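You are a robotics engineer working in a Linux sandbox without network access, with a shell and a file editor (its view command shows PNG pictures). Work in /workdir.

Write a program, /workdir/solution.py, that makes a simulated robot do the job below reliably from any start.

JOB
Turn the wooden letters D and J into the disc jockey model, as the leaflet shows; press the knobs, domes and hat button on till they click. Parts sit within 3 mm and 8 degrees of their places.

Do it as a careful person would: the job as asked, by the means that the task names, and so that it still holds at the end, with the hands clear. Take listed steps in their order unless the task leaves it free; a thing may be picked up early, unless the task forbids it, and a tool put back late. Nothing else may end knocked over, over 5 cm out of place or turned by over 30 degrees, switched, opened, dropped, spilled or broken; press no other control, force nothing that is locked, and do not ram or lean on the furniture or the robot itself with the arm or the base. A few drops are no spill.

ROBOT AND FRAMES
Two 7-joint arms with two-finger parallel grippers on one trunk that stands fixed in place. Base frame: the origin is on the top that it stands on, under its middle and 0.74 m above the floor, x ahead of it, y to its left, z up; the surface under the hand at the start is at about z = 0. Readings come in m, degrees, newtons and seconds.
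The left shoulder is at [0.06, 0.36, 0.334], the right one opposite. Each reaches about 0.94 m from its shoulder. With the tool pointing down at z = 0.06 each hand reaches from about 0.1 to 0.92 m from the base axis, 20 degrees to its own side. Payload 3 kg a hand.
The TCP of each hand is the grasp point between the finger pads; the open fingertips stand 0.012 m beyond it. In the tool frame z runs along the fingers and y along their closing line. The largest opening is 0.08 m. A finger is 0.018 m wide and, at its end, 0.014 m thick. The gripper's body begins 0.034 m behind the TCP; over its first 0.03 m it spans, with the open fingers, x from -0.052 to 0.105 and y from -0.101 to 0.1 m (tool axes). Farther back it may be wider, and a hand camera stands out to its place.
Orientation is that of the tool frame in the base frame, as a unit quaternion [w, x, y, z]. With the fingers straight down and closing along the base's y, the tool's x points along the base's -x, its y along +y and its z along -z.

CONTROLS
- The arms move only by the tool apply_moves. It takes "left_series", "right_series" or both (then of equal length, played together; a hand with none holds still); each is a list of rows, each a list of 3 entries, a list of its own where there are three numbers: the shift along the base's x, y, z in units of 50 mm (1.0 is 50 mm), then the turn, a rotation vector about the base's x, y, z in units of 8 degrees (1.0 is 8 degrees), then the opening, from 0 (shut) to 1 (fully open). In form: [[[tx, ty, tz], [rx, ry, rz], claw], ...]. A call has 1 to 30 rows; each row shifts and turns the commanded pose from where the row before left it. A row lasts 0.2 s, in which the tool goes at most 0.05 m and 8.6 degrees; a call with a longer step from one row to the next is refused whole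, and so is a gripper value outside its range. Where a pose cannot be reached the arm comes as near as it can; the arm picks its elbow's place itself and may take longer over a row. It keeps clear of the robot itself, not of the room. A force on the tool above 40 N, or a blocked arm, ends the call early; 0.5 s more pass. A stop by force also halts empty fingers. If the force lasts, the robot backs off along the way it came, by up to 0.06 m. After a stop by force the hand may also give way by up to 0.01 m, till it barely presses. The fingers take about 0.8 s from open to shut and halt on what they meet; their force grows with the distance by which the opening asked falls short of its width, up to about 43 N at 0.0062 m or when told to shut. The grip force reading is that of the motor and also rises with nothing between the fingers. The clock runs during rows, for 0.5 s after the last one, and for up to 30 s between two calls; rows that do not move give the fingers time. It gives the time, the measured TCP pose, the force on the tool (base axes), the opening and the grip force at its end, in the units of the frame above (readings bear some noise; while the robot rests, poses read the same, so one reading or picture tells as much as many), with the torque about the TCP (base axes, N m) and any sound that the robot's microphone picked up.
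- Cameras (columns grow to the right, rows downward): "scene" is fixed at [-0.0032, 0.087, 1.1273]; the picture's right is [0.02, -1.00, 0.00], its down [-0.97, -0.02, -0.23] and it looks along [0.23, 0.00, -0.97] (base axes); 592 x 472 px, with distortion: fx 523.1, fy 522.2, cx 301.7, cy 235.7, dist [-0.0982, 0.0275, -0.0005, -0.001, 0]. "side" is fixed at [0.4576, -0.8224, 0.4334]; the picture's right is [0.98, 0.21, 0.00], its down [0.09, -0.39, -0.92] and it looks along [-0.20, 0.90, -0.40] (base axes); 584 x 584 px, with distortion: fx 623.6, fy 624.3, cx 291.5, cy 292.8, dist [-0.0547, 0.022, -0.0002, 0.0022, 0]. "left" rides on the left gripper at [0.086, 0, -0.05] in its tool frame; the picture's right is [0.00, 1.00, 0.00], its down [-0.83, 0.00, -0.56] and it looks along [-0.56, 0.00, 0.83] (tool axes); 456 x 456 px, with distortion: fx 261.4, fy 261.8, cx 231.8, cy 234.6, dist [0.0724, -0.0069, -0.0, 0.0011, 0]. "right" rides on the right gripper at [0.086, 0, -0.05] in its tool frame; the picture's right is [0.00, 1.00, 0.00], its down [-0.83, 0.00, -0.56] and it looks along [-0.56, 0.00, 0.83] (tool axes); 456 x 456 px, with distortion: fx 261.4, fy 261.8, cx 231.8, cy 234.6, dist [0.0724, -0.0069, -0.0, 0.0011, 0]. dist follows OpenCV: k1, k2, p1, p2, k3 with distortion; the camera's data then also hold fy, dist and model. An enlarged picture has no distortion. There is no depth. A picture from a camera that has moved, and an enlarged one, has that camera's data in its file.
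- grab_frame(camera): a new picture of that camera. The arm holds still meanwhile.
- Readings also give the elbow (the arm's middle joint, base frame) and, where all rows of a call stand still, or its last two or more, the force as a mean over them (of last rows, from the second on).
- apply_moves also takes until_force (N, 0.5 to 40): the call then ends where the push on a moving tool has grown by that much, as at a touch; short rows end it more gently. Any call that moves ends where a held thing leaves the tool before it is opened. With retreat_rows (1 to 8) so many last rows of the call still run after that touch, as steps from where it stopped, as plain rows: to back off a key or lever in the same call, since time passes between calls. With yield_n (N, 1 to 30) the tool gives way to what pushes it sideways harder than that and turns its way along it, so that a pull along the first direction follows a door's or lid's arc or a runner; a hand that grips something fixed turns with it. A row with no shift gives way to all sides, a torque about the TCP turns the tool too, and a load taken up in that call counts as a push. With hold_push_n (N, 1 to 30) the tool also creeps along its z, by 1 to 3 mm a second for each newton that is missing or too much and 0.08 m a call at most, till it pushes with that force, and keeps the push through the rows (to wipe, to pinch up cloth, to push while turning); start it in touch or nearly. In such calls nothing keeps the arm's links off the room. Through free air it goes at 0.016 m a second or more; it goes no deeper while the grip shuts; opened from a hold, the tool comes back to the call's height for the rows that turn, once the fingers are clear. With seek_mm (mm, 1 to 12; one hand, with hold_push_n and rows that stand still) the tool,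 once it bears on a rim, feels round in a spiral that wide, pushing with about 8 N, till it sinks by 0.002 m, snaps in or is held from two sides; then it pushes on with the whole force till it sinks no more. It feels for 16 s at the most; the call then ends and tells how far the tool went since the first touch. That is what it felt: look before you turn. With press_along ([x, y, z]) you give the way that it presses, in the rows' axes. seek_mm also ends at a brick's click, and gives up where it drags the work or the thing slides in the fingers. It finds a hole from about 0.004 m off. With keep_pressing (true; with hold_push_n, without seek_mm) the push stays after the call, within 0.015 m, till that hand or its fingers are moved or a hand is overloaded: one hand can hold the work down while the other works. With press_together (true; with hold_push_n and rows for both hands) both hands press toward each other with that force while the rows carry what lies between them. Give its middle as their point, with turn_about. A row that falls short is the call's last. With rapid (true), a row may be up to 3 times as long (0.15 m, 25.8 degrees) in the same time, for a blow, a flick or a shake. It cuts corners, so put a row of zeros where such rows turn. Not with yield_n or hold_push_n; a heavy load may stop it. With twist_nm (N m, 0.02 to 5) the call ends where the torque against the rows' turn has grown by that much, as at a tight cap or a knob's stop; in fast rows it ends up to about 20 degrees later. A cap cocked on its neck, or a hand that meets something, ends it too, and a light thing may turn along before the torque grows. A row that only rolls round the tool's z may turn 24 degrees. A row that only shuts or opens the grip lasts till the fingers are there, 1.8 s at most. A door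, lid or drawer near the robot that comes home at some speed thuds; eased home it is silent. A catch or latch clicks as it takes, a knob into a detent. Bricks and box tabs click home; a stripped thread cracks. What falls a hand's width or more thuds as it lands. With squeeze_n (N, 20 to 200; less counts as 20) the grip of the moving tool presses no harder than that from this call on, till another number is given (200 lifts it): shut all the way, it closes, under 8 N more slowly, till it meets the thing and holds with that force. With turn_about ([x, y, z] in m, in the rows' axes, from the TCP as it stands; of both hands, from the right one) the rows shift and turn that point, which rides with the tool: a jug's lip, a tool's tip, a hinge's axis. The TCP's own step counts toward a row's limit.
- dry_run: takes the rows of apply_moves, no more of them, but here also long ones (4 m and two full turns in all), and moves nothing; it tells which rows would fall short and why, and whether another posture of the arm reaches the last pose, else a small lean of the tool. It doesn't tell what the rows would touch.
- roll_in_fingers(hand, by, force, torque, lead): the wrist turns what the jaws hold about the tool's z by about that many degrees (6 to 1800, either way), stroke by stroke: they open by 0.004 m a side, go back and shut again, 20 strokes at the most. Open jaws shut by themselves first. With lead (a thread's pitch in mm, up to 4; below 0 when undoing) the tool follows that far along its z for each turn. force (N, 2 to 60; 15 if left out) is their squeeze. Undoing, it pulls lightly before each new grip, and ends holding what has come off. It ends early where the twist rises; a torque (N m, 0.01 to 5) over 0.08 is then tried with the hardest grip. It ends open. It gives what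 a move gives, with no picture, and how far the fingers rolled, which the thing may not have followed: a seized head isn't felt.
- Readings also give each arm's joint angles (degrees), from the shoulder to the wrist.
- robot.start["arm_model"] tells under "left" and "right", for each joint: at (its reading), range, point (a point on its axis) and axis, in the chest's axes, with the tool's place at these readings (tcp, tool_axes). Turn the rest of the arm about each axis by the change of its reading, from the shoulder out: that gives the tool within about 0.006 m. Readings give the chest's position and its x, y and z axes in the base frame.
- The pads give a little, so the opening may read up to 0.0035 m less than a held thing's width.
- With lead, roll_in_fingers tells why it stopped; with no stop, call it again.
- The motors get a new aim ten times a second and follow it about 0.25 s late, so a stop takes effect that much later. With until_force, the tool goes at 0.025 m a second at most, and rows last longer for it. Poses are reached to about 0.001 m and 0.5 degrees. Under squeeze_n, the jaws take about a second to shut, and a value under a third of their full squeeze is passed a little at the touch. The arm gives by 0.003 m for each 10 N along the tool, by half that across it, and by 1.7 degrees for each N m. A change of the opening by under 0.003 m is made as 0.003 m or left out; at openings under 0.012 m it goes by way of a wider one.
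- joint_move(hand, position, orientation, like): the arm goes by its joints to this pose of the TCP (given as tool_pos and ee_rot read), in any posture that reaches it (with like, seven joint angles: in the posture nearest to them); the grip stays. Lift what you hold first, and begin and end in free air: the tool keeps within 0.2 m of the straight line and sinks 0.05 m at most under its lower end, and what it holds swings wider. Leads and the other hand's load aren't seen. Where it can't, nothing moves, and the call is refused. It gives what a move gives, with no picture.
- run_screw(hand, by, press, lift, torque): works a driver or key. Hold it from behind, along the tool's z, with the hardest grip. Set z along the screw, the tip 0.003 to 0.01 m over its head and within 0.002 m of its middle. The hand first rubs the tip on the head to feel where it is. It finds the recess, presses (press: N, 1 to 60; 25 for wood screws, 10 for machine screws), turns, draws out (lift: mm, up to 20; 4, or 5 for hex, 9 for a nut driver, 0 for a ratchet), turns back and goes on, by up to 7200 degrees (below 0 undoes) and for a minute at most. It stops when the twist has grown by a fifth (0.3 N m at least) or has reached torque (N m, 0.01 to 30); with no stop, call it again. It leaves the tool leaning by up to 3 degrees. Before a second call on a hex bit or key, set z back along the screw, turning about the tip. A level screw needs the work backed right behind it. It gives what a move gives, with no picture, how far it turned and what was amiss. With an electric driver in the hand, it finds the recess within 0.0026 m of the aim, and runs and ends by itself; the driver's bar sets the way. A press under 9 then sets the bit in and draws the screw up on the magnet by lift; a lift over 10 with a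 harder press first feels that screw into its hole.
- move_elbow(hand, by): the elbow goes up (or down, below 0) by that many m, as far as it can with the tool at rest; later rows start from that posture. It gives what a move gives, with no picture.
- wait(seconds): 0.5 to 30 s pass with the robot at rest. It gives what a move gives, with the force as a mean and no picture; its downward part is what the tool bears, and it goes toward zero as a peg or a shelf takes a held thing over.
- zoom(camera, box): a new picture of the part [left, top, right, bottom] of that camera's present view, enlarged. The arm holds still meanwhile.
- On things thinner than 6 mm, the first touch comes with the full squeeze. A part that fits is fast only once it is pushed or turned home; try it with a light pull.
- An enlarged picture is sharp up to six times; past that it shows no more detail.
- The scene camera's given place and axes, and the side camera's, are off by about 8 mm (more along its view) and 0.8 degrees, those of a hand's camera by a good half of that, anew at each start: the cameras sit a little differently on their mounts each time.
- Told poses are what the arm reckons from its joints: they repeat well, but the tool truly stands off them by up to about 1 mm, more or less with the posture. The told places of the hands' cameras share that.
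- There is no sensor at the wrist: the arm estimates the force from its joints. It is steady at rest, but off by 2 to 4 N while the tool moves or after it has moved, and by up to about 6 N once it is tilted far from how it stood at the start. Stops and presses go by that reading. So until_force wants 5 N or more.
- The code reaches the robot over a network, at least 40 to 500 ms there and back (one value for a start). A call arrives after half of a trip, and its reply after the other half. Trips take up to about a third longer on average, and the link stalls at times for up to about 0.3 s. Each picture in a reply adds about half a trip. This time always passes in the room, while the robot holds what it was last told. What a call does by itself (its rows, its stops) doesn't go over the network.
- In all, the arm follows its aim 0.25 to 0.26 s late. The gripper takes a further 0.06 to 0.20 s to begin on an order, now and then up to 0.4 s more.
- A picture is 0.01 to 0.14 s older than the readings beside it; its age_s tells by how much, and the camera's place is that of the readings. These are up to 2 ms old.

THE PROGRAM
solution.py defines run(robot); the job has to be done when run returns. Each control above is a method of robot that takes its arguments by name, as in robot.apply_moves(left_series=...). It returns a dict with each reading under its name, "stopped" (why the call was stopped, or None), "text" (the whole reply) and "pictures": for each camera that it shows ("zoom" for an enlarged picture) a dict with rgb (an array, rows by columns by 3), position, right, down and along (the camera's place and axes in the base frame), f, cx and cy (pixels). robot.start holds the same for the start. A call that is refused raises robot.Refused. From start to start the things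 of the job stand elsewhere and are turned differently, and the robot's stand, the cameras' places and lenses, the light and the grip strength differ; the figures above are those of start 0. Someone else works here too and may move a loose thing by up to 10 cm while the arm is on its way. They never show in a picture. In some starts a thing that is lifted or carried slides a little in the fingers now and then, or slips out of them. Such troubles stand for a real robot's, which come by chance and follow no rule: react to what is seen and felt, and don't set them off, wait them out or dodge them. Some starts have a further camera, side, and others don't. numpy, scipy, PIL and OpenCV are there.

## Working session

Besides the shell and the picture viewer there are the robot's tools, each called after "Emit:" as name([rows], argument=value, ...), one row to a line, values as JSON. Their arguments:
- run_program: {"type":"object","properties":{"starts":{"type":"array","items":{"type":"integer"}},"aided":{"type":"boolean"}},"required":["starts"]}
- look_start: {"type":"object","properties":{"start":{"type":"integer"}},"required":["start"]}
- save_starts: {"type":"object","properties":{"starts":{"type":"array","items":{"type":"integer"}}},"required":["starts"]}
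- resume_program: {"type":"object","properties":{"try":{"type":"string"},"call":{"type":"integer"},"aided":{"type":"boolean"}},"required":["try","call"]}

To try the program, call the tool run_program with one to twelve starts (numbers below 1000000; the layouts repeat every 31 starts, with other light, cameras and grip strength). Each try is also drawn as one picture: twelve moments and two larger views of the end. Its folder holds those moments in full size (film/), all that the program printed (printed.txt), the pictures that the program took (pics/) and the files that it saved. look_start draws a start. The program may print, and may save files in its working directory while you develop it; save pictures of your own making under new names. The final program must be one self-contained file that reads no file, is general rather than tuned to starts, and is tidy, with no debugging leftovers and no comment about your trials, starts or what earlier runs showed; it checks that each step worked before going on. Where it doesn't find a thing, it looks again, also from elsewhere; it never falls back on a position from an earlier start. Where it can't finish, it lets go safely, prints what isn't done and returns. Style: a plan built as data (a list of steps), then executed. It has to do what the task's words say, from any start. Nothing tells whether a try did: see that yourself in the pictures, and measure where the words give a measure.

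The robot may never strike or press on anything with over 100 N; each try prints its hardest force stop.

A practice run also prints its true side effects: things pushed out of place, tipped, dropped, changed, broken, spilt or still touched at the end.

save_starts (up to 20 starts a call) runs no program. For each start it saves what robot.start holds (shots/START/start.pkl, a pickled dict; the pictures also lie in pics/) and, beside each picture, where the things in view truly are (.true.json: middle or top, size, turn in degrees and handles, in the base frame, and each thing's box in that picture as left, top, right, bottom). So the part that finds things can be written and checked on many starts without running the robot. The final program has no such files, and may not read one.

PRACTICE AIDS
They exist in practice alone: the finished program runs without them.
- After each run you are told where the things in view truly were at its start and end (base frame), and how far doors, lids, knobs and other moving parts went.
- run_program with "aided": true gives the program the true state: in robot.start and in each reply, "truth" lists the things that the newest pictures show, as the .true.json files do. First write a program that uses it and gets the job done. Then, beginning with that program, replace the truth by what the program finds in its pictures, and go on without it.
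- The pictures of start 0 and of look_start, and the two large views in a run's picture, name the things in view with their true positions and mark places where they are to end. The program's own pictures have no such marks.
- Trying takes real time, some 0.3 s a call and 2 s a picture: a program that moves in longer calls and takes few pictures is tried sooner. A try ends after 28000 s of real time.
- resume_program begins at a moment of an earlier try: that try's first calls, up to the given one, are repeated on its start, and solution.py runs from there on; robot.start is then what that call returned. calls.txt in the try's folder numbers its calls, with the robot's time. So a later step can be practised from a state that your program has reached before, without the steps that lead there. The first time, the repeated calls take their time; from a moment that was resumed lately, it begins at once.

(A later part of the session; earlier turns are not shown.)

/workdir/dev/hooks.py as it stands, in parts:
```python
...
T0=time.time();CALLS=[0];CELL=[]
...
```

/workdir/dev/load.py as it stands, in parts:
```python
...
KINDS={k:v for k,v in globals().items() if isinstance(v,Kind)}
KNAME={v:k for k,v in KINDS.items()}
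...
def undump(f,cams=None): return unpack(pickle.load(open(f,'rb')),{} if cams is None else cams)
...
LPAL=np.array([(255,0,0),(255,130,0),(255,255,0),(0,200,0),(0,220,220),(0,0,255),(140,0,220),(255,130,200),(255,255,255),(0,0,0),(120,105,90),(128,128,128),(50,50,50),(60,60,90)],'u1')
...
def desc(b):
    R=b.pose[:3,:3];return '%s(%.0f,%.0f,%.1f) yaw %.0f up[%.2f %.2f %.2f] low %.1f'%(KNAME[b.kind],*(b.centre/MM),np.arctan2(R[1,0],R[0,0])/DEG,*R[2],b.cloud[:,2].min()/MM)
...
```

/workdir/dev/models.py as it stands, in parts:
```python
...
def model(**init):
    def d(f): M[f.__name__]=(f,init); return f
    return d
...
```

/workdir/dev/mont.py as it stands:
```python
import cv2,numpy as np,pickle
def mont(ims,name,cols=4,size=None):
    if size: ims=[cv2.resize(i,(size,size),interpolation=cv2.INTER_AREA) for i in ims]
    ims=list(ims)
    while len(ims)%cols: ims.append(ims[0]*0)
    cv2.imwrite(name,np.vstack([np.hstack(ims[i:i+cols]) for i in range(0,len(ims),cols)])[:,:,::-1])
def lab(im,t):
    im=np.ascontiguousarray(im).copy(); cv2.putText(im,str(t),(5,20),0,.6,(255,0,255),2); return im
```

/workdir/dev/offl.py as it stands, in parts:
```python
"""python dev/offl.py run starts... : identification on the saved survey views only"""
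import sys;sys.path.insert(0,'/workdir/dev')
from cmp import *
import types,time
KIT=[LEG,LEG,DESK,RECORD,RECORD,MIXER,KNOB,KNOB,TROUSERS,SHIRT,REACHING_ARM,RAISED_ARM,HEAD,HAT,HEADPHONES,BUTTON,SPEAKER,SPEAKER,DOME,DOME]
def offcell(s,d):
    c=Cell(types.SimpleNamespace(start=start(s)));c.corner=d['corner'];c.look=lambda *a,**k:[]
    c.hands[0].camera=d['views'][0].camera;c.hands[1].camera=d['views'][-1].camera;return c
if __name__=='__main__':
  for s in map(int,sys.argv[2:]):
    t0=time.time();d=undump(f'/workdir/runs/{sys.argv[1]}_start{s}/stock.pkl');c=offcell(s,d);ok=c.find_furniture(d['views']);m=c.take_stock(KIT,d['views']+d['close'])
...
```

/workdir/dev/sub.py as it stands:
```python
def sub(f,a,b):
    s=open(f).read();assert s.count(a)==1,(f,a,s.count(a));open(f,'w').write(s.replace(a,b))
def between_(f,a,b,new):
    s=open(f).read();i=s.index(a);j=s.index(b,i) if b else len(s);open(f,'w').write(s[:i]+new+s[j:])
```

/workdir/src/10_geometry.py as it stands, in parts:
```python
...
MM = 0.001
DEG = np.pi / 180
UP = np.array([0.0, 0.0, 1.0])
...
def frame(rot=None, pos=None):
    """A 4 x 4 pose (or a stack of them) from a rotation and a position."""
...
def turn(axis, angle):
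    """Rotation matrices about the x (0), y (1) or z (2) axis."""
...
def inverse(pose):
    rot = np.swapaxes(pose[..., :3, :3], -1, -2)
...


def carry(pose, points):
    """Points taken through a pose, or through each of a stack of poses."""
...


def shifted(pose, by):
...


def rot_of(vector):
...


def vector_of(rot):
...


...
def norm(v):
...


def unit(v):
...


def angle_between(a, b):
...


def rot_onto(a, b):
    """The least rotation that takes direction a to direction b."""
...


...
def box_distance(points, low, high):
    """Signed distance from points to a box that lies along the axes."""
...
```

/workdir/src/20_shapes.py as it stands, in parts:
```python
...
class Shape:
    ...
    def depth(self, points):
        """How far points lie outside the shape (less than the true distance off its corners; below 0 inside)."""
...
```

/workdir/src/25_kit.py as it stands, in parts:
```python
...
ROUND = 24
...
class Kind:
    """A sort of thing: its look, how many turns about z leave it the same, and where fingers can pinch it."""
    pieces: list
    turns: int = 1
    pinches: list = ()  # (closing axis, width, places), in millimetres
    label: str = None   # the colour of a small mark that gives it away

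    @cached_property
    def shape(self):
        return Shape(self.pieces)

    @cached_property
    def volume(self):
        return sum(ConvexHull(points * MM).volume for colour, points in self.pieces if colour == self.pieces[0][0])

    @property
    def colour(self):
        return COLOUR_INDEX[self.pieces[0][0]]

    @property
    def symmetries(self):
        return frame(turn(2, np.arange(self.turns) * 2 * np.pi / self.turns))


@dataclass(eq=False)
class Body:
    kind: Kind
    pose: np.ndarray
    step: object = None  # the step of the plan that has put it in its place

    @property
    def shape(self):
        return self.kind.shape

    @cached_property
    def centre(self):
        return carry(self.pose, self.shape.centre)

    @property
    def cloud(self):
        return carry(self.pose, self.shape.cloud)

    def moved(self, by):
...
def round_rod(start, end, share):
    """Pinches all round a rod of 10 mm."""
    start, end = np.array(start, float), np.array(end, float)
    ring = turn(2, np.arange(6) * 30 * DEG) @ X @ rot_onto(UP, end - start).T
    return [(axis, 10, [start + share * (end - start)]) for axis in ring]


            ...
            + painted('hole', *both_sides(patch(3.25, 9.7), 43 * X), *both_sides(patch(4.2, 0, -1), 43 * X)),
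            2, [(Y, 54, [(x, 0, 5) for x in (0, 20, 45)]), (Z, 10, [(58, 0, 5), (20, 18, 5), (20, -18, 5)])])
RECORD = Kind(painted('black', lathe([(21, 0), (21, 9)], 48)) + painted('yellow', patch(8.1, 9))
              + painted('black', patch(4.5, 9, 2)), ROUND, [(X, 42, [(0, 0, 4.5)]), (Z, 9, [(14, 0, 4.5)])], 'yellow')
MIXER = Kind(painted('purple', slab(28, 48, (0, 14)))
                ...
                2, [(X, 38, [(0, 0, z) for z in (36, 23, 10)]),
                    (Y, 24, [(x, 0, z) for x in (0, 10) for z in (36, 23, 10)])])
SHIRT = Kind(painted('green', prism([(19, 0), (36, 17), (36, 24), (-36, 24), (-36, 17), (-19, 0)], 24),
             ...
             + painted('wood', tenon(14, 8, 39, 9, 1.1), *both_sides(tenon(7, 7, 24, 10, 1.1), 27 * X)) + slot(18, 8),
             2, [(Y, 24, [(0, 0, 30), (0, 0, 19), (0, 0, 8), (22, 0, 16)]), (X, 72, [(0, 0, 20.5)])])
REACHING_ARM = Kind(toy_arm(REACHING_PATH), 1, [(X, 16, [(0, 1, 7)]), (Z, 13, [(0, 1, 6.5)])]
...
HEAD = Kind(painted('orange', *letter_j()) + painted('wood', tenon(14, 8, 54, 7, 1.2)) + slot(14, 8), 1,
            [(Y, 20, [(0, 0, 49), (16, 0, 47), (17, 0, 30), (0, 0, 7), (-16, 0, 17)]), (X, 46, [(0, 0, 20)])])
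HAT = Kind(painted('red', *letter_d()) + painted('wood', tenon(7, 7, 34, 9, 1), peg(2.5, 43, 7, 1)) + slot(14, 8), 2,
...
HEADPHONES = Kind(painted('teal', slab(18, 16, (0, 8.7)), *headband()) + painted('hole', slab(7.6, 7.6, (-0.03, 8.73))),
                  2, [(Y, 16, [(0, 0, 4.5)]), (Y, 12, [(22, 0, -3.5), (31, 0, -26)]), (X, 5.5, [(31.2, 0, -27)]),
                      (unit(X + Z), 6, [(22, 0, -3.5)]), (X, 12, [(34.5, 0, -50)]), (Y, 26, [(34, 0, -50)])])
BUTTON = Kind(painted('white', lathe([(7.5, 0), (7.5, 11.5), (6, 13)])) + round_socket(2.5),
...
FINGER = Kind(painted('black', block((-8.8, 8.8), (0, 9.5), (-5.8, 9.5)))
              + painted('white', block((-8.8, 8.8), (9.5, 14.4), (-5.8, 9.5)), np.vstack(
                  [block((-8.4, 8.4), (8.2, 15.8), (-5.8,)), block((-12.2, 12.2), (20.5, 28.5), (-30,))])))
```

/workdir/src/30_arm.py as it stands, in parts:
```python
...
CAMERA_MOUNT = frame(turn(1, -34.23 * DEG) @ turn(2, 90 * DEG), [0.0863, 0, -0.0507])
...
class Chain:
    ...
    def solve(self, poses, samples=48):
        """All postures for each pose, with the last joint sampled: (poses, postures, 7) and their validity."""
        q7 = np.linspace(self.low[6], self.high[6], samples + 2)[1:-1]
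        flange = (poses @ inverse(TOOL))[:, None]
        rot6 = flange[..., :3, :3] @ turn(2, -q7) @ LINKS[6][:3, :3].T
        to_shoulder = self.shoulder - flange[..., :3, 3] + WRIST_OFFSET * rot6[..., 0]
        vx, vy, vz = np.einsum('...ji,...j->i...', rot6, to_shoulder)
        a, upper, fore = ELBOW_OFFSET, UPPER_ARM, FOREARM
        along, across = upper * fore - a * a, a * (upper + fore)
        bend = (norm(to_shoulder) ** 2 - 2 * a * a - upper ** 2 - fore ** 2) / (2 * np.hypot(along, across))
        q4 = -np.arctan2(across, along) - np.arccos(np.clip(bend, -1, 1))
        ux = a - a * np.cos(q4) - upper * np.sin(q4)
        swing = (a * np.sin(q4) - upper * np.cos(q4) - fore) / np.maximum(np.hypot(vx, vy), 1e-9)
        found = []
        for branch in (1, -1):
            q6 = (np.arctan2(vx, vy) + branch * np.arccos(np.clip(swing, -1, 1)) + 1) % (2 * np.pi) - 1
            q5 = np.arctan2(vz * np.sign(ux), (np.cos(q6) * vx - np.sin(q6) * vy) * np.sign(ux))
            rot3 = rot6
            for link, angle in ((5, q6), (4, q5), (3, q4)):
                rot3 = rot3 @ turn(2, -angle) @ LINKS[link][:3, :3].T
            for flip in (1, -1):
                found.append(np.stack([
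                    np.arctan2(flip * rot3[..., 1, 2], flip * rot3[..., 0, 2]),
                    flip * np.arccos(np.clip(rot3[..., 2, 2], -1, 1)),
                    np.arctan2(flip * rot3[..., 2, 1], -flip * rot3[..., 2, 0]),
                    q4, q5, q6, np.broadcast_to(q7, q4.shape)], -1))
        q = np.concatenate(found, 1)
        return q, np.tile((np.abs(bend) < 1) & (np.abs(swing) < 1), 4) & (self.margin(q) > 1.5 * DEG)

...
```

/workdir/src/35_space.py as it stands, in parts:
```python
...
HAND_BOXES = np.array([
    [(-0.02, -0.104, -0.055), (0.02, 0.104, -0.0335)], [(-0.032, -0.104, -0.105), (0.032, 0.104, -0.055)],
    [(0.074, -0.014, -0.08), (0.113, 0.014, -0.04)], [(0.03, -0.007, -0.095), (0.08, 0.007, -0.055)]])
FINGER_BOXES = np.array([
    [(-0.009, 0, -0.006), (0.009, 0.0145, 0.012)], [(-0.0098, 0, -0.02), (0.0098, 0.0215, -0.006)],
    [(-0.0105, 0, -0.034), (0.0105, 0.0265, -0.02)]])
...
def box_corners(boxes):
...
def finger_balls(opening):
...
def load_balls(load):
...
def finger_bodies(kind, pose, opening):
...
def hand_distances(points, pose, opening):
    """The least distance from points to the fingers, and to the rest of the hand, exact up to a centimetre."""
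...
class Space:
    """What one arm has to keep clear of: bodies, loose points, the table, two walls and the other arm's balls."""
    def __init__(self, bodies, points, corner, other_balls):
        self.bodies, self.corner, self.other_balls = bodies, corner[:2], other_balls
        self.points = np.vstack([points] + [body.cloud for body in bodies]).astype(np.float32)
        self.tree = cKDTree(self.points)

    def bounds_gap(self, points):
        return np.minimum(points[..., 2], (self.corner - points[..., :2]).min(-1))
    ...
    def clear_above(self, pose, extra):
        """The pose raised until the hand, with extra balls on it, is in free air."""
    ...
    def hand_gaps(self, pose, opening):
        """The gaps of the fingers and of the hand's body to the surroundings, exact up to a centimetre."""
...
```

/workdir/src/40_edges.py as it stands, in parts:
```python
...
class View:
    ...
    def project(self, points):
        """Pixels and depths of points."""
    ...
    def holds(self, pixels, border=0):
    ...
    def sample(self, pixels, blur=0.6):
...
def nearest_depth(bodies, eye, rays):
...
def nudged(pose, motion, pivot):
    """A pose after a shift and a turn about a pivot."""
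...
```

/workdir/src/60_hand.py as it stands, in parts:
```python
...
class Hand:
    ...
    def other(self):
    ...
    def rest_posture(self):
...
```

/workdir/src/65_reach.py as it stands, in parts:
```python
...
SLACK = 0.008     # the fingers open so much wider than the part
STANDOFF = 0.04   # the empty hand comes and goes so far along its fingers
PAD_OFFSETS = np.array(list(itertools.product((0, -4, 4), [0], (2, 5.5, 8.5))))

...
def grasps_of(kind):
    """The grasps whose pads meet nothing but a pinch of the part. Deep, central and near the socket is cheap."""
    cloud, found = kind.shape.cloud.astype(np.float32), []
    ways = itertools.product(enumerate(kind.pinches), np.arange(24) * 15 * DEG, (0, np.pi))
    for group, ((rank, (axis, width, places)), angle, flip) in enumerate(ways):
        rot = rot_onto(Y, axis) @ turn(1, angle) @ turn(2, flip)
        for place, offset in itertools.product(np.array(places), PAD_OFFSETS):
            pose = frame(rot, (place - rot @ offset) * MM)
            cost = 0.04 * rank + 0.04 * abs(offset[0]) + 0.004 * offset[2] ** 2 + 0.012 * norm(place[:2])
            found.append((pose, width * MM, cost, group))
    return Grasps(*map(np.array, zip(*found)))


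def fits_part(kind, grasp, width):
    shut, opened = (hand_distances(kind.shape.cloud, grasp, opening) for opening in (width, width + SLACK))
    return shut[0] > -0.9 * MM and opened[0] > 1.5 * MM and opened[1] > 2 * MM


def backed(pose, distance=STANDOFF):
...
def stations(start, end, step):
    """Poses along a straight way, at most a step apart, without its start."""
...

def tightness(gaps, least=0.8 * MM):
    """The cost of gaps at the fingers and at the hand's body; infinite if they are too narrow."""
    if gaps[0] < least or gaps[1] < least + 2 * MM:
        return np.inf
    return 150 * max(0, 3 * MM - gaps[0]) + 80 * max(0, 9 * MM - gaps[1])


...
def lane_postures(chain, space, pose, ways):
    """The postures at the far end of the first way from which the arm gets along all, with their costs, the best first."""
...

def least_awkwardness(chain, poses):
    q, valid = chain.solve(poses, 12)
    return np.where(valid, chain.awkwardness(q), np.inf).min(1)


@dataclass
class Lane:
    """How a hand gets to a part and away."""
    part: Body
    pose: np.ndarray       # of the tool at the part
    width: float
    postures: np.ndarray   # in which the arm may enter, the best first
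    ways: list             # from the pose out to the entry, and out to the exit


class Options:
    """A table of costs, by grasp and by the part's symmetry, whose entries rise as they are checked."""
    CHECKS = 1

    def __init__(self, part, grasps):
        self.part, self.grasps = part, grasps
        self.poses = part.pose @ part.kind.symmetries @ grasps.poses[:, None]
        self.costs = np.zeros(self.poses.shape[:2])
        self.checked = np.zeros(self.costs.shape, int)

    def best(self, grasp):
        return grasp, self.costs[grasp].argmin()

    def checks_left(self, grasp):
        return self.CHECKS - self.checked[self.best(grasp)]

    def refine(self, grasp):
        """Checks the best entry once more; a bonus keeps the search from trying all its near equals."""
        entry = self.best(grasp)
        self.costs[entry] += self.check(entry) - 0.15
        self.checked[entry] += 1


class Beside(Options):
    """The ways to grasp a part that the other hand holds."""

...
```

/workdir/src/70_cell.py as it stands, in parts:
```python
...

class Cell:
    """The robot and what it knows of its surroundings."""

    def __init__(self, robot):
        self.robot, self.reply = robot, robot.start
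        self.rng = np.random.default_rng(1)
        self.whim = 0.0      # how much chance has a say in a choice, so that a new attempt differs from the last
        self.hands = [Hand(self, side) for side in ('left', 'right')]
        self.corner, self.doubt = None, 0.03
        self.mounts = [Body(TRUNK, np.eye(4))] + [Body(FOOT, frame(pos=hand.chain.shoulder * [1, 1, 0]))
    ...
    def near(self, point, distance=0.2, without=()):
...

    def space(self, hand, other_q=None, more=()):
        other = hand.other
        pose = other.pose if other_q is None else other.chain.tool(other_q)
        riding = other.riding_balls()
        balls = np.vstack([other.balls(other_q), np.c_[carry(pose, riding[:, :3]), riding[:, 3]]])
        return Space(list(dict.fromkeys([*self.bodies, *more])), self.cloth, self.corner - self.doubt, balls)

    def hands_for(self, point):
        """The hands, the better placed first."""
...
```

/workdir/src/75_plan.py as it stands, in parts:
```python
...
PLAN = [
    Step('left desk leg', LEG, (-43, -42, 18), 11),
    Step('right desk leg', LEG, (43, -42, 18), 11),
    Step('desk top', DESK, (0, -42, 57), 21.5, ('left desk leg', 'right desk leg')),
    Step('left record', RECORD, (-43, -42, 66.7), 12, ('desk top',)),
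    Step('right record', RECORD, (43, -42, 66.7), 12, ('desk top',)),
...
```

```bash
cd /workdir && cat > /tmp/ed.py <<'EOF'
from sub import *
# --- kit: rests, pinches
sub('src/25_kit.py','''        return frame(turn(2, np.arange(self.turns) * 2 * np.pi / self.turns))
''','''        return frame(turn(2, np.arange(self.turns) * 2 * np.pi / self.turns))

    @cached_property
    def rests(self):
        """The poses in which it lies firmly on a level top, with its weight over the origin; the most upright first."""
        middle = np.average([points.mean(0) * MM for _, points in self.pieces], 0,
                            [ConvexHull(points).volume for _, points in self.pieces])
        corners, found = self.shape.corners - middle, []
        hull = ConvexHull(corners)
        a, b, c = corners[hull.simplices].transpose(1, 0, 2)
        for x, y, z in hull.equations[np.argsort(-norm(np.cross(b - a, c - a))), :3]:
            rot = rot_onto((0, np.hypot(x, y), z) if self.turns == ROUND else (x, y, z), -UP)
            if all(rot[2] @ other[2, :3] < np.cos(8 * DEG) for other in found):
                local = corners @ rot.T
                height = -local[:, 2].min()
                foot = local[local[:, 2] < 0.35 * MM - height, :2]
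                if len(foot) > 2 and ConvexHull(foot, qhull_options='QJ').equations[:, 2].max() < -0.12 * height:
                    found.append(frame(rot, height * UP - rot @ middle))
        return np.array(sorted(found, key=lambda pose: -pose[2, 2]))
''')
sub('src/25_kit.py','''    ring = turn(2, np.arange(6) * 30 * DEG) @ X @ rot_onto(UP, end - start).T
''','''    ring = rot_of(np.outer(np.arange(6) * 30 * DEG, unit(end - start))) @ unit(np.cross(end - start, UP))
''')
sub('src/25_kit.py','[(X, 42, [(0, 0, 4.5)]),','[(X, 42, [(0, 0, 6)]),')
sub('src/25_kit.py','[(Y, 54, [(x, 0, 5) for x in (0, 20, 45)]),','[(Y, 54, [(x, 0, 6) for x in (0, 20, 45)]),')
sub('src/25_kit.py','''                  2, [(Y, 16, [(0, 0, 4.5)]), (Y, 12, [(22, 0, -3.5), (31, 0, -26)]), (X, 5.5, [(31.2, 0, -27)]),
''','''                  2, [(Y, 16, [(0, 0, 4.5)]), (X, 68, [(0, 0, -28)]), (Y, 12, [(22, 0, -3.5), (31, 0, -26)]),
                      (X, 5.5, [(31.2, 0, -27)]),
''')
# --- space: lazy tree
sub('src/35_space.py','''        self.tree = cKDTree(self.points)

''','''
    @cached_property
    def tree(self):
        return cKDTree(self.points)

''')
# --- reach
f='src/65_reach.py'
sub(f,"PAD_OFFSETS = np.array(list(itertools.product((0, -4, 4), [0], (2, 5.5, 8.5))))","LEAST_GAP = 0.0008\nPAD_OFFSETS = np.array(list(itertools.product((0, -4, 4), [0], (2, 5, 7, 8.7))))")
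sub(f,'''    cloud, found = kind.shape.cloud.astype(np.float32), []
''','''    found = []
''')
sub(f,'''"""The grasps whose pads meet nothing but a pinch of the part. Deep, central and near the socket is cheap."""''','''"""Grasps all round each pinch of a kind. Deep, central and near the socket is cheap."""''')
sub(f,'''        rot = rot_onto(Y, axis) @ turn(1, angle) @ turn(2, flip)
''','''        across = unit(np.cross(axis, Z if abs(axis[2]) < 0.99 else X))
        rot = np.c_[across, axis, np.cross(across, axis)] @ turn(1, angle) @ turn(2, flip)
''')
sub(f,'def tightness(gaps, least=0.8 * MM):','def tightness(gaps, least):')
between_(f,'def least_awkwardness',None,'''def least_awkwardness(chain, poses):
    solutions = (chain.solve(chunk, 12) for chunk in np.array_split(poses, len(poses) // 400 + 1))
    return np.concatenate([np.where(valid, chain.awkwardness(q), np.inf).min(1) for q, valid in solutions])


@dataclass
class Lane:
    """How a hand gets to a part and away."""
    part: Body
    grasp: np.ndarray      # the tool's pose in the part's frame
    width: float
    ways: list             # tool poses from the part out to the entry, and out to the exit
    postures: np.ndarray = None  # in which the arm may enter, the best first

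    @property
    def pose(self):
        return self.part.pose @ self.grasp


class Site:
    """The ways in which one hand can get at a part in any of several poses at one place, to take it or to leave it.

    A table holds the costs by grasp and pose; its entries rise as they are checked, first for the hand, then for the arm.
    """

    def __init__(self, hand, part, part_poses, grasps, placing, least_gap=LEAST_GAP):
        cell = hand.cell
        self.hand, self.grasps, self.placing, self.least_gap, self.lanes = hand, grasps, placing, least_gap, {}
        self.parts = [Body(part.kind, pose) for pose in part_poses]
        self.space = cell.space(hand, hand.other.rest_posture(), more=self.parts[:1], without=[part])
        self.around = cell.near(self.parts[0].centre, 0.19, without=[part])
        cloth = cell.cloth[cKDTree(self.parts[0].cloud).query(cell.cloth, distance_upper_bound=0.04)[0] > 0.03]
        self.close = Space(self.around, cloth, self.space.corner, None)
        self.poses = part_poses @ grasps.poses[:, None]
        _, first, group = np.unique(grasps.groups, return_index=True, return_inverse=True)
        lean = np.arccos(np.clip(-self.poses[first][..., 2, 2], -1, 1))
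        awkwardness = np.full(lean.shape, np.inf)
        if np.any(lean < 100 * DEG):
            awkwardness[lean < 100 * DEG] = least_awkwardness(hand.chain, self.poses[first][lean < 100 * DEG])
        self.awkwardness = awkwardness[group]
        self.costs = (awkwardness + 0.4 * (lean / (45 * DEG)) ** 2 + cell.rng.normal(0, cell.whim, lean.shape))[group]
        corners = np.vstack([box_corners(HAND_BOXES), box_corners(FINGER_BOXES[:1]) * [1, 0, 1]])
        self.costs[(self.poses[..., 2, :3] @ corners.T).min(-1) + self.poses[..., 2, 3] < least_gap] = np.inf
        self.checks_left = np.full(self.costs.shape, 2)

    def best(self, grasp):
        return grasp, self.costs[grasp].argmin()

    def refine(self, grasp):
        """Checks the best entry once more; a bonus keeps the search from trying all its near equals."""
        entry = self.best(grasp)
        self.costs[entry] += (self.check_arm(entry) if entry in self.lanes else self.check_hand(entry)) - 0.15
        self.checks_left[entry] -= 1

    def check_hand(self, entry):
        part, grasp, width = self.parts[entry[1]], self.grasps.poses[entry[0]], self.grasps.widths[entry[0]]
        pose, load = self.poses[entry], Body(part.kind, inverse(grasp))

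        def passage(start, end, opening):
            for station in stations(start, end, 0.018):
                gaps = self.close.hand_gaps(station, opening)
                if opening > width:
                    gaps = np.minimum(gaps, np.add(hand_distances(part.cloud, station, opening), 0.5 * MM))
                yield tightness(gaps, self.least_gap)

        def costs():
            yield from passage(pose, pose, width + SLACK)
            yield from passage(pose, standoff, width + SLACK)
            tops.append(self.close.clear_above(shifted(pose, STANDOFF * UP), np.vstack([finger_balls(width), load_balls(load)])))
            yield from passage(pose, tops[0], width)
            tops.append(self.space.clear_above(standoff, finger_balls(width + SLACK)))
            yield from passage(standoff, tops[1], width + SLACK)

        standoff, tops, worst = backed(pose), [], 0
        for cost in costs():
            worst = max(worst, cost)
            if np.isinf(worst):
                return worst
        ways = [list(stations(pose, tops[0], 0.06)), [standoff, *stations(standoff, tops[1], 0.06)]]
        self.lanes[entry] = Lane(part, grasp, width, ways if self.placing else ways[::-1])
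        return worst + self.blindness(part, pose, width)

    def blindness(self, part, pose, width):
        """A cost for what the camera would miss, from just above: of the part, or of what lies round its seat."""
        hover = shifted(pose, 0.02 * UP)
        eye, screens = carry(hover, CAMERA_MOUNT[:3, 3]), finger_bodies(FINGER, hover, width)
        points = part.cloud[::len(part.shape.cloud) // 12]
        if self.placing:
            seat = part.pose[:3, 3]
            points = np.vstack([seat + 0.005 * UP + turn(2, np.arange(6) * 60 * DEG) @ (r * X) for r in (0.007, 0.018)])
            screens.append(part.moved(frame(pos=0.02 * UP)))
        return 0.8 * np.mean(nearest_depth(self.around + screens, eye, points - eye) < 0.93)

    def check_arm(self, entry):
        lane = self.lanes[entry]
        lane.postures, costs = lane_postures(self.hand.chain, self.space, lane.pose, lane.ways)
        if not len(costs):
            self.costs[self.grasps.groups == self.grasps.groups[entry[0]], entry[1]] += 0.7
        return costs[0] - self.awkwardness[entry] if len(costs) else np.inf


def best_lanes(sites, effort=4000):
    """The cheapest grasp that passes all checks at all sites: its cost and its lane at each."""
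    kind, grasps = sites[0].parts[0].kind, sites[0].grasps
    totals = grasps.costs + sum(site.costs.min(1) for site in sites)
    for _ in range(effort):
        grasp = totals.argmin()
        site = max(sites, key=lambda site: site.checks_left[site.best(grasp)])
        if np.isinf(totals[grasp]):
            break
        if grasps is grasps_of(kind) and not fits_part(kind, grasp):
            totals[grasp] = np.inf
        elif site.checks_left[site.best(grasp)]:
            before, still = site.costs.min(1), np.isfinite(totals)
            site.refine(grasp)
            totals[still] += site.costs.min(1)[still] - before[still]
        else:
            return totals[grasp], [site.lanes[site.best(grasp)] for site in sites]
    return np.inf, None
''')
sub(f,'''def fits_part(kind, grasp, width):
    shut, opened = (hand_distances(kind.shape.cloud, grasp, opening) for opening in (width, width + SLACK))
''','''@lru_cache(maxsize=None)
def fits_part(kind, index):
    """Whether the pads meet nothing but the pinch in one of a kind's grasps."""
    grasps = grasps_of(kind)
    shut, opened = (hand_distances(kind.shape.cloud, grasps.poses[index], grasps.widths[index] + slack) for slack in (0, SLACK))
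''')
# --- cell
f='src/70_cell.py'
sub(f,'def space(self, hand, other_q=None, more=()):','def space(self, hand, other_q=None, more=(), without=()):')
sub(f,'''        return Space(list(dict.fromkeys([*self.bodies, *more])), self.cloth, self.corner - self.doubt, balls)
''','''        bodies = [body for body in self.bodies if body not in without] + list(more)
        return Space(bodies, self.cloth, self.corner - self.doubt, balls)

    def floor_under(self, points):
        """The height of the table, a board or the stage under each point."""
        floor = np.zeros(points.shape[:-1])
        for body in self.furniture + self.model[:1]:
            corners = body.shape.corners[:8]
            over = box_distance(carry(inverse(body.pose), points)[..., :2], corners.min(0)[:2], corners.max(0)[:2]) < 0
            floor = np.maximum(floor, over * corners[:, 2].max())
        return floor

    def settled(self, part):
        """The pose of a part as it would lie: flat on a face and on its floor, if it is all but so."""
        pose = part.pose
        if part.kind.turns == ROUND:
            pose = pose @ frame(turn(2, np.arctan2(pose[2, 0], -pose[2, 1])))
        part = flattened(Body(part.kind, pose))
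        sinks = np.min(part.cloud[:, 2] - self.floor_under(part.cloud))
        return shifted(part.pose, -sinks * UP) if abs(sinks) < 2.5 * MM else part.pose

    def free_spots(self, part, count=3):
        """Places with a level floor and room round them, where a part can be put down; the best first."""
        spots = np.array(list(itertools.product(np.arange(0.16, self.corner[0] - 0.12, 0.02), np.arange(-0.5, 0.51, 0.02), [0])))
        ring = turn(2, np.arange(12) * 30 * DEG) @ X
        floors = self.floor_under(spots[:, None] + np.vstack([ring * part.shape.radius * share for share in (0.5, 1.2)]))
        spots = (spots + floors[:, :1] * UP)[np.ptp(floors, axis=1) == 0]
        points = np.vstack([self.cloth] + [body.cloud for body in self.bodies if body is not part])
        room = cKDTree(points[points[:, 2] > 0.008, :2]).query(spots[:, :2])[0]
        merit = np.minimum(room, 0.12) - 0.3 * np.abs(spots[:, 0] - 0.38) - 0.08 * np.abs(spots[:, 1])
        merit = np.where(room > part.shape.radius + 0.02, merit + self.rng.normal(0, 0.1 * self.whim, len(merit)), -np.inf)
        for _ in range(count):
            if np.isfinite(merit.max()):
                yield spots[merit.argmax()]
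                merit[norm(spots - spots[merit.argmax()]) < 0.1] = -np.inf
''')
sub(f,'''class Cell:
''','''def flattened(part):
    """The part laid exactly on the face on which it lies as near as can be seen; else as it is."""
    ups = part.kind.rests[:, 2, :3] @ part.pose[:3, :3].T
    up = ups[ups[:, 2].argmax()]
    if angle_between(up, UP) * part.shape.radius > 1.2 * MM:
        return part
    return part.moved(nudged(np.eye(4), np.r_[0, 0, 0, vector_of(rot_onto(up, UP))], part.centre))


class Cell:
''')
EOF
PYTHONPATH=dev python /tmp/ed.py
cat > src/78_moves.py <<'EOF'


# ----------------------------------------------------------------------------
# Planning the moves of a part
# ----------------------------------------------------------------------------

EASY = 1.6  # a move that costs less is taken without looking for a better one


@dataclass
class Move:
    cost: float
    hand: Hand = None
    part: Body = None
    lanes: list = None  # where it is taken and where it is left


def plan_move(cell, part, goals, least_gap=LEAST_GAP, lying=None):
    """The best way to take a part, as it lies or as it will lie, to any of several poses in one grasp."""
    starts = (cell.settled(part) if lying is None else lying) @ part.kind.symmetries
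    grasps, best = grasps_of(part.kind), Move(np.inf)
    for hand in cell.hands_for(starts[0, :3, 3]):
        if best.cost > EASY:
            cost, lanes = best_lanes([Site(hand, part, starts, grasps, False, least_gap), Site(hand, part, goals, grasps, True)])
            best = min(best, Move(cost, hand, part, lanes), key=lambda move: move.cost)
    return best


def resting_poses(spot, rest):
    return frame(turn(2, np.arange(12) * 30 * DEG), spot) @ shifted(rest, 0.3 * MM * UP)


def plan_detour(cell, part, goals, least_gap):
    """A move that puts a part down where a new grasp can take it to its goal; failing that, one that stands it up further."""
    fallback = Move(np.inf)
    for spot, rest in itertools.product(cell.free_spots(part), part.kind.rests):
        if rest[2, 2] > -0.5:
            move = plan_move(cell, part, resting_poses(spot, rest), least_gap)
            if move.lanes and plan_move(cell, part, goals, lying=move.lanes[1].part.pose).lanes:
                return move
            if move.lanes and rest[2, 2] > part.pose[2, 2] + 0.5:
                fallback = min(fallback, move, key=lambda move: move.cost)
    return fallback
EOF
cat > tmp/p1.py <<'EOF'
import sys;sys.path.insert(0,'dev')
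from offl import *
def lean(p): return np.arccos(np.clip(-p[2,2],-1,1))/DEG
def stock(s):
    d=undump(sorted(glob.glob(f'runs/*_start{s}/stock.pkl'))[-1]);c=offcell(s,d);c.loose,c.model,c.furniture,c.cloth=d['loose'],d['model'],d['furniture'],d['cloth'];c.doubt=.012
    return c
def show(m): return 'none' if not m.lanes else '%s %.2f w%.0f lean %.0f/%.0f'%(m.hand.side[0],m.cost,m.lanes[0].width/MM,*(lean(l.pose) for l in m.lanes))
if __name__=='__main__':
  for a in sys.argv[1:]:
    s=int(a);c=stock(s);T0=time.time();out=[]
    for st in PLAN:
        goal=st.body(c.model[0]);P=[b for b in c.loose if b.kind is st.kind];goals=goal.pose@st.kind.symmetries
        if P:
            t0=time.time();M=[plan_move(c,p,goals) for p in P];m=min(M,key=lambda m:m.cost);part=m.part or P[0];txt=show(m)
            if not m.lanes:
                m=plan_detour(c,part,goals,LEAST_GAP);txt+=' detour '+show(m)
                if m.lanes: txt+=' '+desc(m.lanes[1].part)+' then '+show(plan_move(c,part,goals,lying=m.lanes[1].part.pose))
            if m.cost>2.2 or 'none' in txt or len(sys.argv)==2: out.append('  %-14s tilt %3.0f %s  %.1fs'%(st.name,np.arccos(part.pose[2,2])/DEG,txt,time.time()-t0))
            c.loose.remove(part)
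        c.model.append(goal)
    print('layout',s,'%.0fs'%(time.time()-T0));print('\n'.join(out),flush=True)
EOF
python -c "
import sys;sys.path.insert(0,'dev')
from load import *
for k in KINDS.values():
    if k.pinches: print(KNAME[k],[r[2,:3].round(2).tolist() for r in k.rests])
"; python tmp/p1.py 3
```

```text
LEG [[-0.0, -0.0, 1.0], [-0.0, -1.0, 0.0]]
DESK [[-0.0, -0.0, 1.0], [-0.0, -1.0, 0.0], [-0.0, 1.0, 0.0], [-0.0, -0.0, -1.0]]
RECORD [[0.0, 0.0, 1.0], [-0.0, -1.0, 0.0], [-0.0, -0.0, -1.0]]
MIXER [[-0.0, 0.0, 1.0], [-1.0, 0.0, 0.0], [1.0, 0.0, 0.0], [-0.0, 1.0, 0.0], [-0.0, -1.0, 0.0], [-0.49, 0.0, -0.87], [0.49, 0.0, -0.87]]
KNOB [[0.0, 0.0, 1.0], [-0.0, -1.0, 0.0], [-0.0, -0.0, -1.0]]
TROUSERS [[-0.0, -0.0, 1.0], [-1.0, 0.0, 0.0], [1.0, 0.0, 0.0], [0.0, 1.0, -0.0], [0.0, -1.0, -0.0]]
SHIRT [[0.0, 0.0, 1.0], [0.0, 1.0, 0.0], [-0.0, -1.0, 0.0]]
REACHING_ARM [[-0.0, 0.0, 1.0], [-0.92, 0.4, -0.0], [0.95, -0.31, -0.0], [0.0, 0.03, -1.0]]
RAISED_ARM [[-0.28, 0.0, 0.96], [-0.24, 0.97, 0.02], [-0.24, -0.97, 0.02], [0.72, 0.0, -0.69]]
HEAD [[0.0, 0.0, 1.0], [0.0, 1.0, 0.0], [0.0, -1.0, 0.0], [-1.0, 0.0, 0.0], [0.95, 0.0, -0.32], [-0.38, 0.0, -0.93]]
HAT [[-0.0, 0.0, 1.0], [-0.0, -1.0, 0.0], [-0.0, 1.0, 0.0], [0.8, 0.0, -0.6], [-0.8, 0.0, -0.6]]
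HEADPHONES [[0.0, 1.0, -0.08], [0.0, -1.0, -0.08], [0.95, 0.0, -0.31], [-0.95, 0.0, -0.31], [0.01, 0.0, -1.0]]
BUTTON [[0.0, 0.0, 1.0], [-0.0, -1.0, 0.0], [-0.0, -0.0, -1.0]]
SPEAKER [[-0.0, -0.0, 1.0], [0.0, -1.0, 0.0], [1.0, 0.0, 0.0], [-1.0, 0.0, 0.0], [-0.0, 1.0, -0.0], [-0.0, 0.4, -0.92], [-0.0, -0.4, -0.92], [0.37, 0.0, -0.93], [-0.37, 0.0, -0.93]]
DOME [[-0.0, -0.0, 1.0], [-0.0, -0.7, -0.72], [-0.0, -0.0, -1.0]]
layout 3 43s
  left desk leg  tilt   0 l 0.03 w24 lean 15/15  1.6s
  right desk leg tilt   0 l 0.09 w24 lean 15/15  0.5s
  desk top       tilt   0 r 1.67 w54 lean 15/15  3.8s
  left record    tilt   2 l 1.32 w42 lean 0/0  3.0s
  mixer          tilt   0 l 0.19 w48 lean 0/0  0.2s
  rear knob      tilt   0 l 0.08 w14 lean 0/0  3.5s
  front knob     tilt   0 l 1.23 w14 lean 45/45  2.4s
  trousers       tilt   1 r 0.47 w38 lean 15/15  2.2s
  shirt          tilt   0 r 0.71 w72 lean 30/30  1.4s
  reaching arm   tilt   0 l 1.88 w10 lean 0/0  1.8s
  raised arm     tilt  20 r 0.53 w10 lean 18/2  0.3s
  J head         tilt  90 none detour none  11.2s
  D hat          tilt   0 r 0.54 w20 lean 15/15  0.8s
  headphones     tilt  94 r 2.10 w68 lean 35/60  0.8s
  hat button     tilt   1 r 0.39 w15 lean 0/0  0.3s
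  left speaker   tilt   0 l 0.57 w40 lean 0/0  2.1s
  right speaker  tilt   0 r 0.75 w40 lean 0/0  5.5s
  left dome      tilt   0 l 0.13 w24 lean 0/0  1.1s
  right dome     tilt   0 l 0.15 w24 lean 0/0  0.6s
```

```bash
cd /workdir && cat > /tmp/ed.py <<'EOF'
from sub import *
f='src/25_kit.py'
sub(f,'''        middle = np.average([points.mean(0) * MM for _, points in self.pieces], 0,
                            [ConvexHull(points).volume for _, points in self.pieces])
''','''        grid = self.shape.low + np.ptp(self.shape.corners, axis=0) * (np.argwhere(np.ones((15, 15, 15))) + 0.5) / 15
        middle = grid[self.shape.depth(grid) < 0].mean(0)
''')
sub(f,'''                    (Y, 24, [(x, 0, z) for x in (0, 10) for z in (36, 23, 10)])])''','''                    (Y, 24, [(x, 0, z) for x in (0, 10) for z in (36, 23, 10)]), (Z, 56, [(0, 0, 28)])])''')
sub(f,'''(22, 0, 16)]), (X, 72, [(0, 0, 20.5)])])''','''(22, 0, 16)]), (X, 72, [(0, 0, 20.5)]),
                 (Z, 48, [(0, 0, 24)])])''')
sub(f,'''(X, 46, [(0, 0, 20)])])''','''(X, 46, [(0, 0, 20)]),
             (X, 12, [(17, 0, 33)]), (Z, 61, [(0, 0, 30.5)])])''')
EOF
PYTHONPATH=dev python /tmp/ed.py
cat > dev/top.py <<'EOF'
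from load import *
def topview(c,centre,r=.16,size=640,extra=()):
    im=np.full((size,size,3),200,'u1');k=size/2/r
    def px(P): return np.c_[size/2-(P[:,1]-centre[1])*k,size/2-(P[:,0]-centre[0])*k].astype(int)
    L=[(c.cloth,(200,200,0))]+[(b.cloud,tuple(map(int,LPAL[b.kind.colour]))) for b in c.bodies]+[(b.cloud,(255,0,255)) for b in extra]
    for P,col in L:
        P=P[np.argsort(P[:,2])]
        for p,z in zip(px(P),P[:,2]): cv2.circle(im,tuple(map(int,p)),1+int(z>.03),col,-1)
    return im
def ortho_view(views,centre,r=.16,size=640,z=0.01):
    g=(np.arange(size)-size/2)*2*r/size;P=np.stack(np.broadcast_arrays(centre[0]-g[:,None],centre[1]-g[None],z),-1)
    out=np.zeros((size,size,3));best=np.full((size,size),9.)
    for v in views:
        p,d=v.project(P);ok=v.holds(p)&(d>0);s=np.where(ok,angle_between(v.eye-P,UP),9);m=s<best;out[m]=v.sample(p)[m];best[m]=s[m]
    return np.clip(out,0,255).astype('u1')
EOF
cat > tmp/t2.py <<'EOF'
import sys;sys.path.insert(0,'dev');sys.path.insert(0,'tmp')
from top import *
import p1
ims=[]
for a in sys.argv[1:]:
    s,k=a.split(':');c=p1.stock(int(s));d=undump(sorted(glob.glob(f'runs/*_start{s}/stock.pkl'))[-1]);b=[b for b in c.loose if p1.KNAME[b.kind]==k][0]
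    ims+=[topview(c,b.centre,size=480),ortho_view(d['views'],b.centre,size=480)]
mont(ims,'tmp/a.png',4)
EOF
python tmp/t2.py 3:HEAD 7:TROUSERS
```

```text
(no output)
```

View /workdir/tmp/a.png

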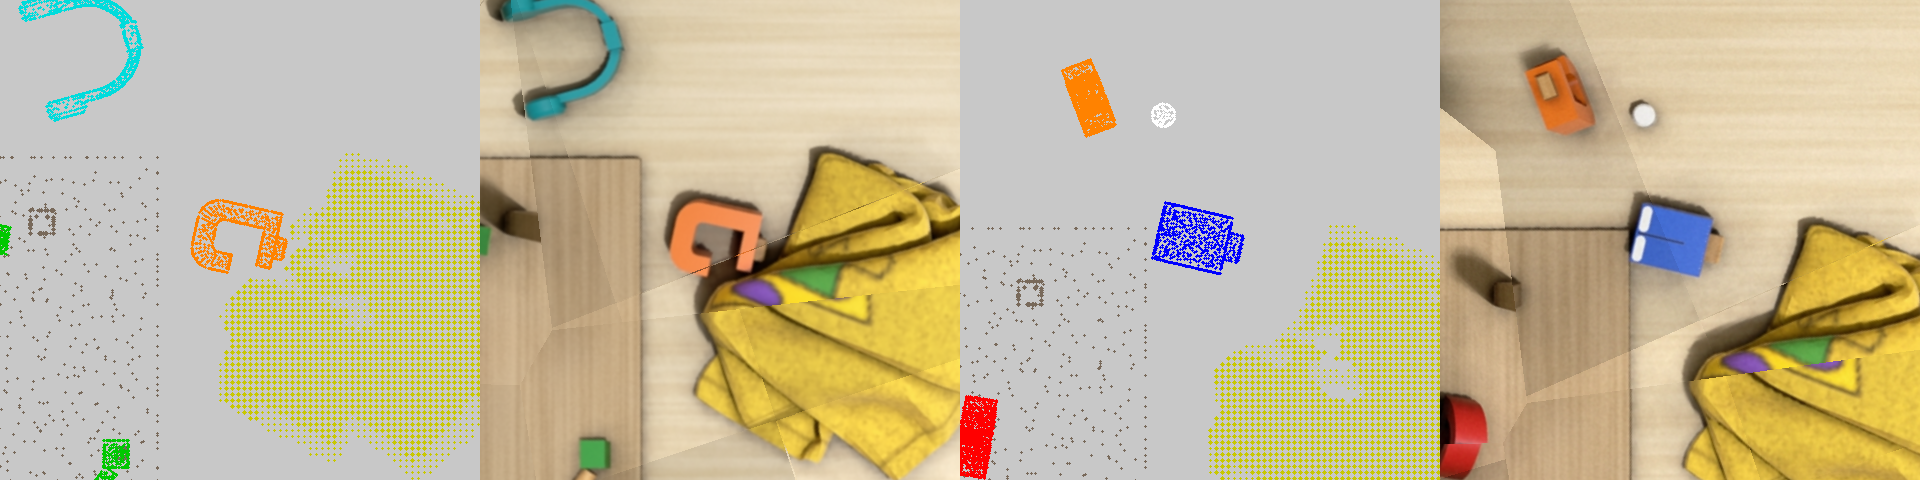

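```bash
cd /workdir && (OMP_NUM_THREADS=1 python tmp/p1.py 0 1 2 3 4 5 6 7 8 > tmp/o1.txt 2>&1 & OMP_NUM_THREADS=1 python tmp/p1.py 9 10 11 12 13 14 21 27 > tmp/o2.txt 2>&1; wait); cat tmp/o1.txt tmp/o2.txt
```

```text
Still running in the background as job /tmp/bash_jobs.1000/bac605f50cba (pid 16076).
```

```bash
cd /workdir && cat tmp/o1.txt tmp/o2.txt; top -bn1 | head -12
```

```text
layout 0 84s
  desk top       tilt   0 l 2.49 w54 lean 15/15  4.1s
  left record    tilt   2 l 2.26 w42 lean 15/15  8.1s
  right record   tilt   1 none detour none  13.2s
  reaching arm   tilt   0 none detour none  8.8s
  raised arm     tilt  90 none detour none  2.4s
  left speaker   tilt   9 l 8.46 w40 lean 9/0  12.6s
layout 1 44s
  mixer          tilt   0 r 3.86 w48 lean 15/15  2.5s
  reaching arm   tilt   0 r 2.42 w10 lean 0/0  0.6s
  raised arm     tilt  90 none detour none  2.3s
layout 2 89s
  desk top       tilt   0 l 2.60 w54 lean 15/15  3.8s
  reaching arm   tilt   0 none detour l 0.73 w16 lean 15/15 REACHING_ARM(503,-305,6.8) yaw 30 up[0.00 0.00 1.00] low 0.3 then r 0.96 w10 lean 0/0  5.8s
  raised arm     tilt  90 none detour none  3.7s
layout 3 45s
  J head         tilt  90 none detour r 1.39 w12 lean 0/0 HEAD(166,-163,10.3) yaw 90 up[0.00 1.00 0.00] low 0.3 then r 1.23 w46 lean 45/45  12.9s
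layout 4 73s
  reaching arm   tilt   0 r 3.66 w10 lean 0/0  0.8s
  raised arm     tilt  89 none detour none  3.1s
  headphones     tilt  95 r 4.48 w68 lean 65/30  3.0s
layout 5 47s
  right record   tilt 179 none detour none  1.2s
  mixer          tilt   0 l 2.27 w48 lean 15/15  1.4s
  raised arm     tilt  90 none detour none  2.2s
  headphones     tilt  95 r 2.94 w68 lean 20/75  2.7s
layout 6 95s
  raised arm     tilt  89 none detour none  2.1s
  headphones     tilt  79 none detour l 1.22 w12 lean 12/5 HEADPHONES(378,496,11.3) yaw -30 up[0.00 1.00 -0.08] low 0.3 then l 2.60 w68 lean 35/60  5.8s
layout 7 100s
  trousers       tilt  91 none detour r 3.32 w56 lean 15/75 TROUSERS(322,276,25.3) yaw -60 up[-1.00 0.00 0.00] low 6.3 then l 2.02 w24 lean 60/30  50.4s
  reaching arm   tilt   0 none detour r 3.25 w16 lean 0/0 REACHING_ARM(343,385,6.8) yaw 150 up[0.00 0.00 1.00] low 0.3 then r 1.33 w10 lean 0/0  5.1s
  raised arm     tilt  89 none detour none  1.9s
  headphones     tilt  95 none detour r 1.51 w12 lean 40/40 HEADPHONES(338,404,11.3) yaw -150 up[0.00 1.00 -0.08] low 0.3 then l 3.46 w68 lean 5/90  7.7s
layout 9 67s
  reaching arm   tilt   2 r 2.42 w10 lean 15/15  1.4s
  raised arm     tilt  90 none detour none  3.7s
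layout 10 65s
  reaching arm   tilt   0 none detour l 0.68 w16 lean 15/15 REACHING_ARM(383,485,6.8) yaw 150 up[0.00 0.00 1.00] low 0.3 then l 0.88 w10 lean 0/0  1.9s
layout 11 59s
  raised arm     tilt  90 none detour none  2.3s
layout 12 120s
  desk top       tilt   1 r 2.31 w54 lean 31/30  6.5s
  left record    tilt   4 none detour none  40.0s
  reaching arm   tilt  14 none detour none  6.1s
  raised arm     tilt  90 none detour none  2.2s
layout 13 83s
  right record   tilt   2 none detour none  12.3s
  mixer          tilt   0 none detour l 4.07 w48 lean 60/60 MIXER(320,420,16.8) yaw -90 up[-0.00 0.00 1.00] low 6.3 then l 1.47 w48 lean 15/15  6.5s
  shirt          tilt  90 none detour l 1.51 w72 lean 30/30 SHIRT(315,420,18.3) yaw -90 up[0.00 1.00 0.00] low 6.3 then l 2.98 w72 lean 15/75  9.0s
  reaching arm   tilt   1 l 2.35 w10 lean 0/0  1.6s
  raised arm     tilt  89 none detour none  5.7s
  headphones     tilt  94 r 2.98 w68 lean 5/90  1.0s
layout 14 57s
  trousers       tilt  91 none detour l 1.10 w56 lean 15/15 TROUSERS(298,484,18.3) yaw -150 up[0.00 1.00 -0.00] low 6.3 then l 1.04 w38 lean 60/30  19.5s
  hat button     tilt  89 l 2.27 w15 lean 15/75  2.1s
layout 21 51s
  raised arm     tilt  90 none detour none  2.2s
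  headphones     tilt  78 none detour r 1.48 w6 lean 13/5 HEADPHONES(340,-196,17.3) yaw 0 up[0.00 -1.00 -0.08] low 6.3 then r 1.90 w68 lean 35/60  8.5s
  right speaker  tilt   0 none detour r 0.32 w44 lean 15/15 SPEAKER(340,-200,41.3) yaw -60 up[0.00 -0.00 1.00] low 6.3 then r 1.02 w40 lean 0/0  8.8s
layout 27 73s
  right desk leg tilt  89 l 2.52 w24 lean 15/75  4.1s
  reaching arm   tilt   0 l 2.79 w10 lean 15/15  1.2s
  headphones     tilt  95 none detour r 1.16 w12 lean 20/20 HEADPHONES(378,356,17.3) yaw 150 up[0.00 -1.00 -0.08] low 6.3 then r 2.53 w68 lean 35/60  8.2s
  right dome     tilt  95 none detour none  2.5s
top - 02:52:01 up  2:38,  0 users,  load average: 1.72, 1.72, 1.37
Tasks: 85 total, 2 running, 83 sleep, 0 d-sleep, 0 stopped, 0 zombie
%Cpu(s): 47.6 us,  2.4 sy,  0.0 ni, 45.2 id,  2.4 wa,  0.0 hi,  2.4 si,  0.0 st 
MiB Mem :   3984.7 total,   2923.2 free,    491.2 used,    795.0 buff/cache     
MiB Swap:      0.0 total,      0.0 free,      0.0 used.   3493.5 avail Mem 

  PID USER      PR  NI    VIRT    RES    SHR S  %CPU  %MEM     TIME+ COMMAND
16079 agent     20   0  493364 188900  47272 R  99.2   4.6   9:56.50 python3.13
    1 root      10 -10   66304  14100   9992 S   0.0   0.3   0:39.05 process_a+
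    2 root      20   0       0      0      0 S   0.0   0.0   0:00.00 kthreadd
    3 root      20   0       0      0      0 S   0.0   0.0   0:00.00 pool_work+
    4 root       0 -20       0      0      0 I   0.0   0.0   0:00.00 kworker/R+
```

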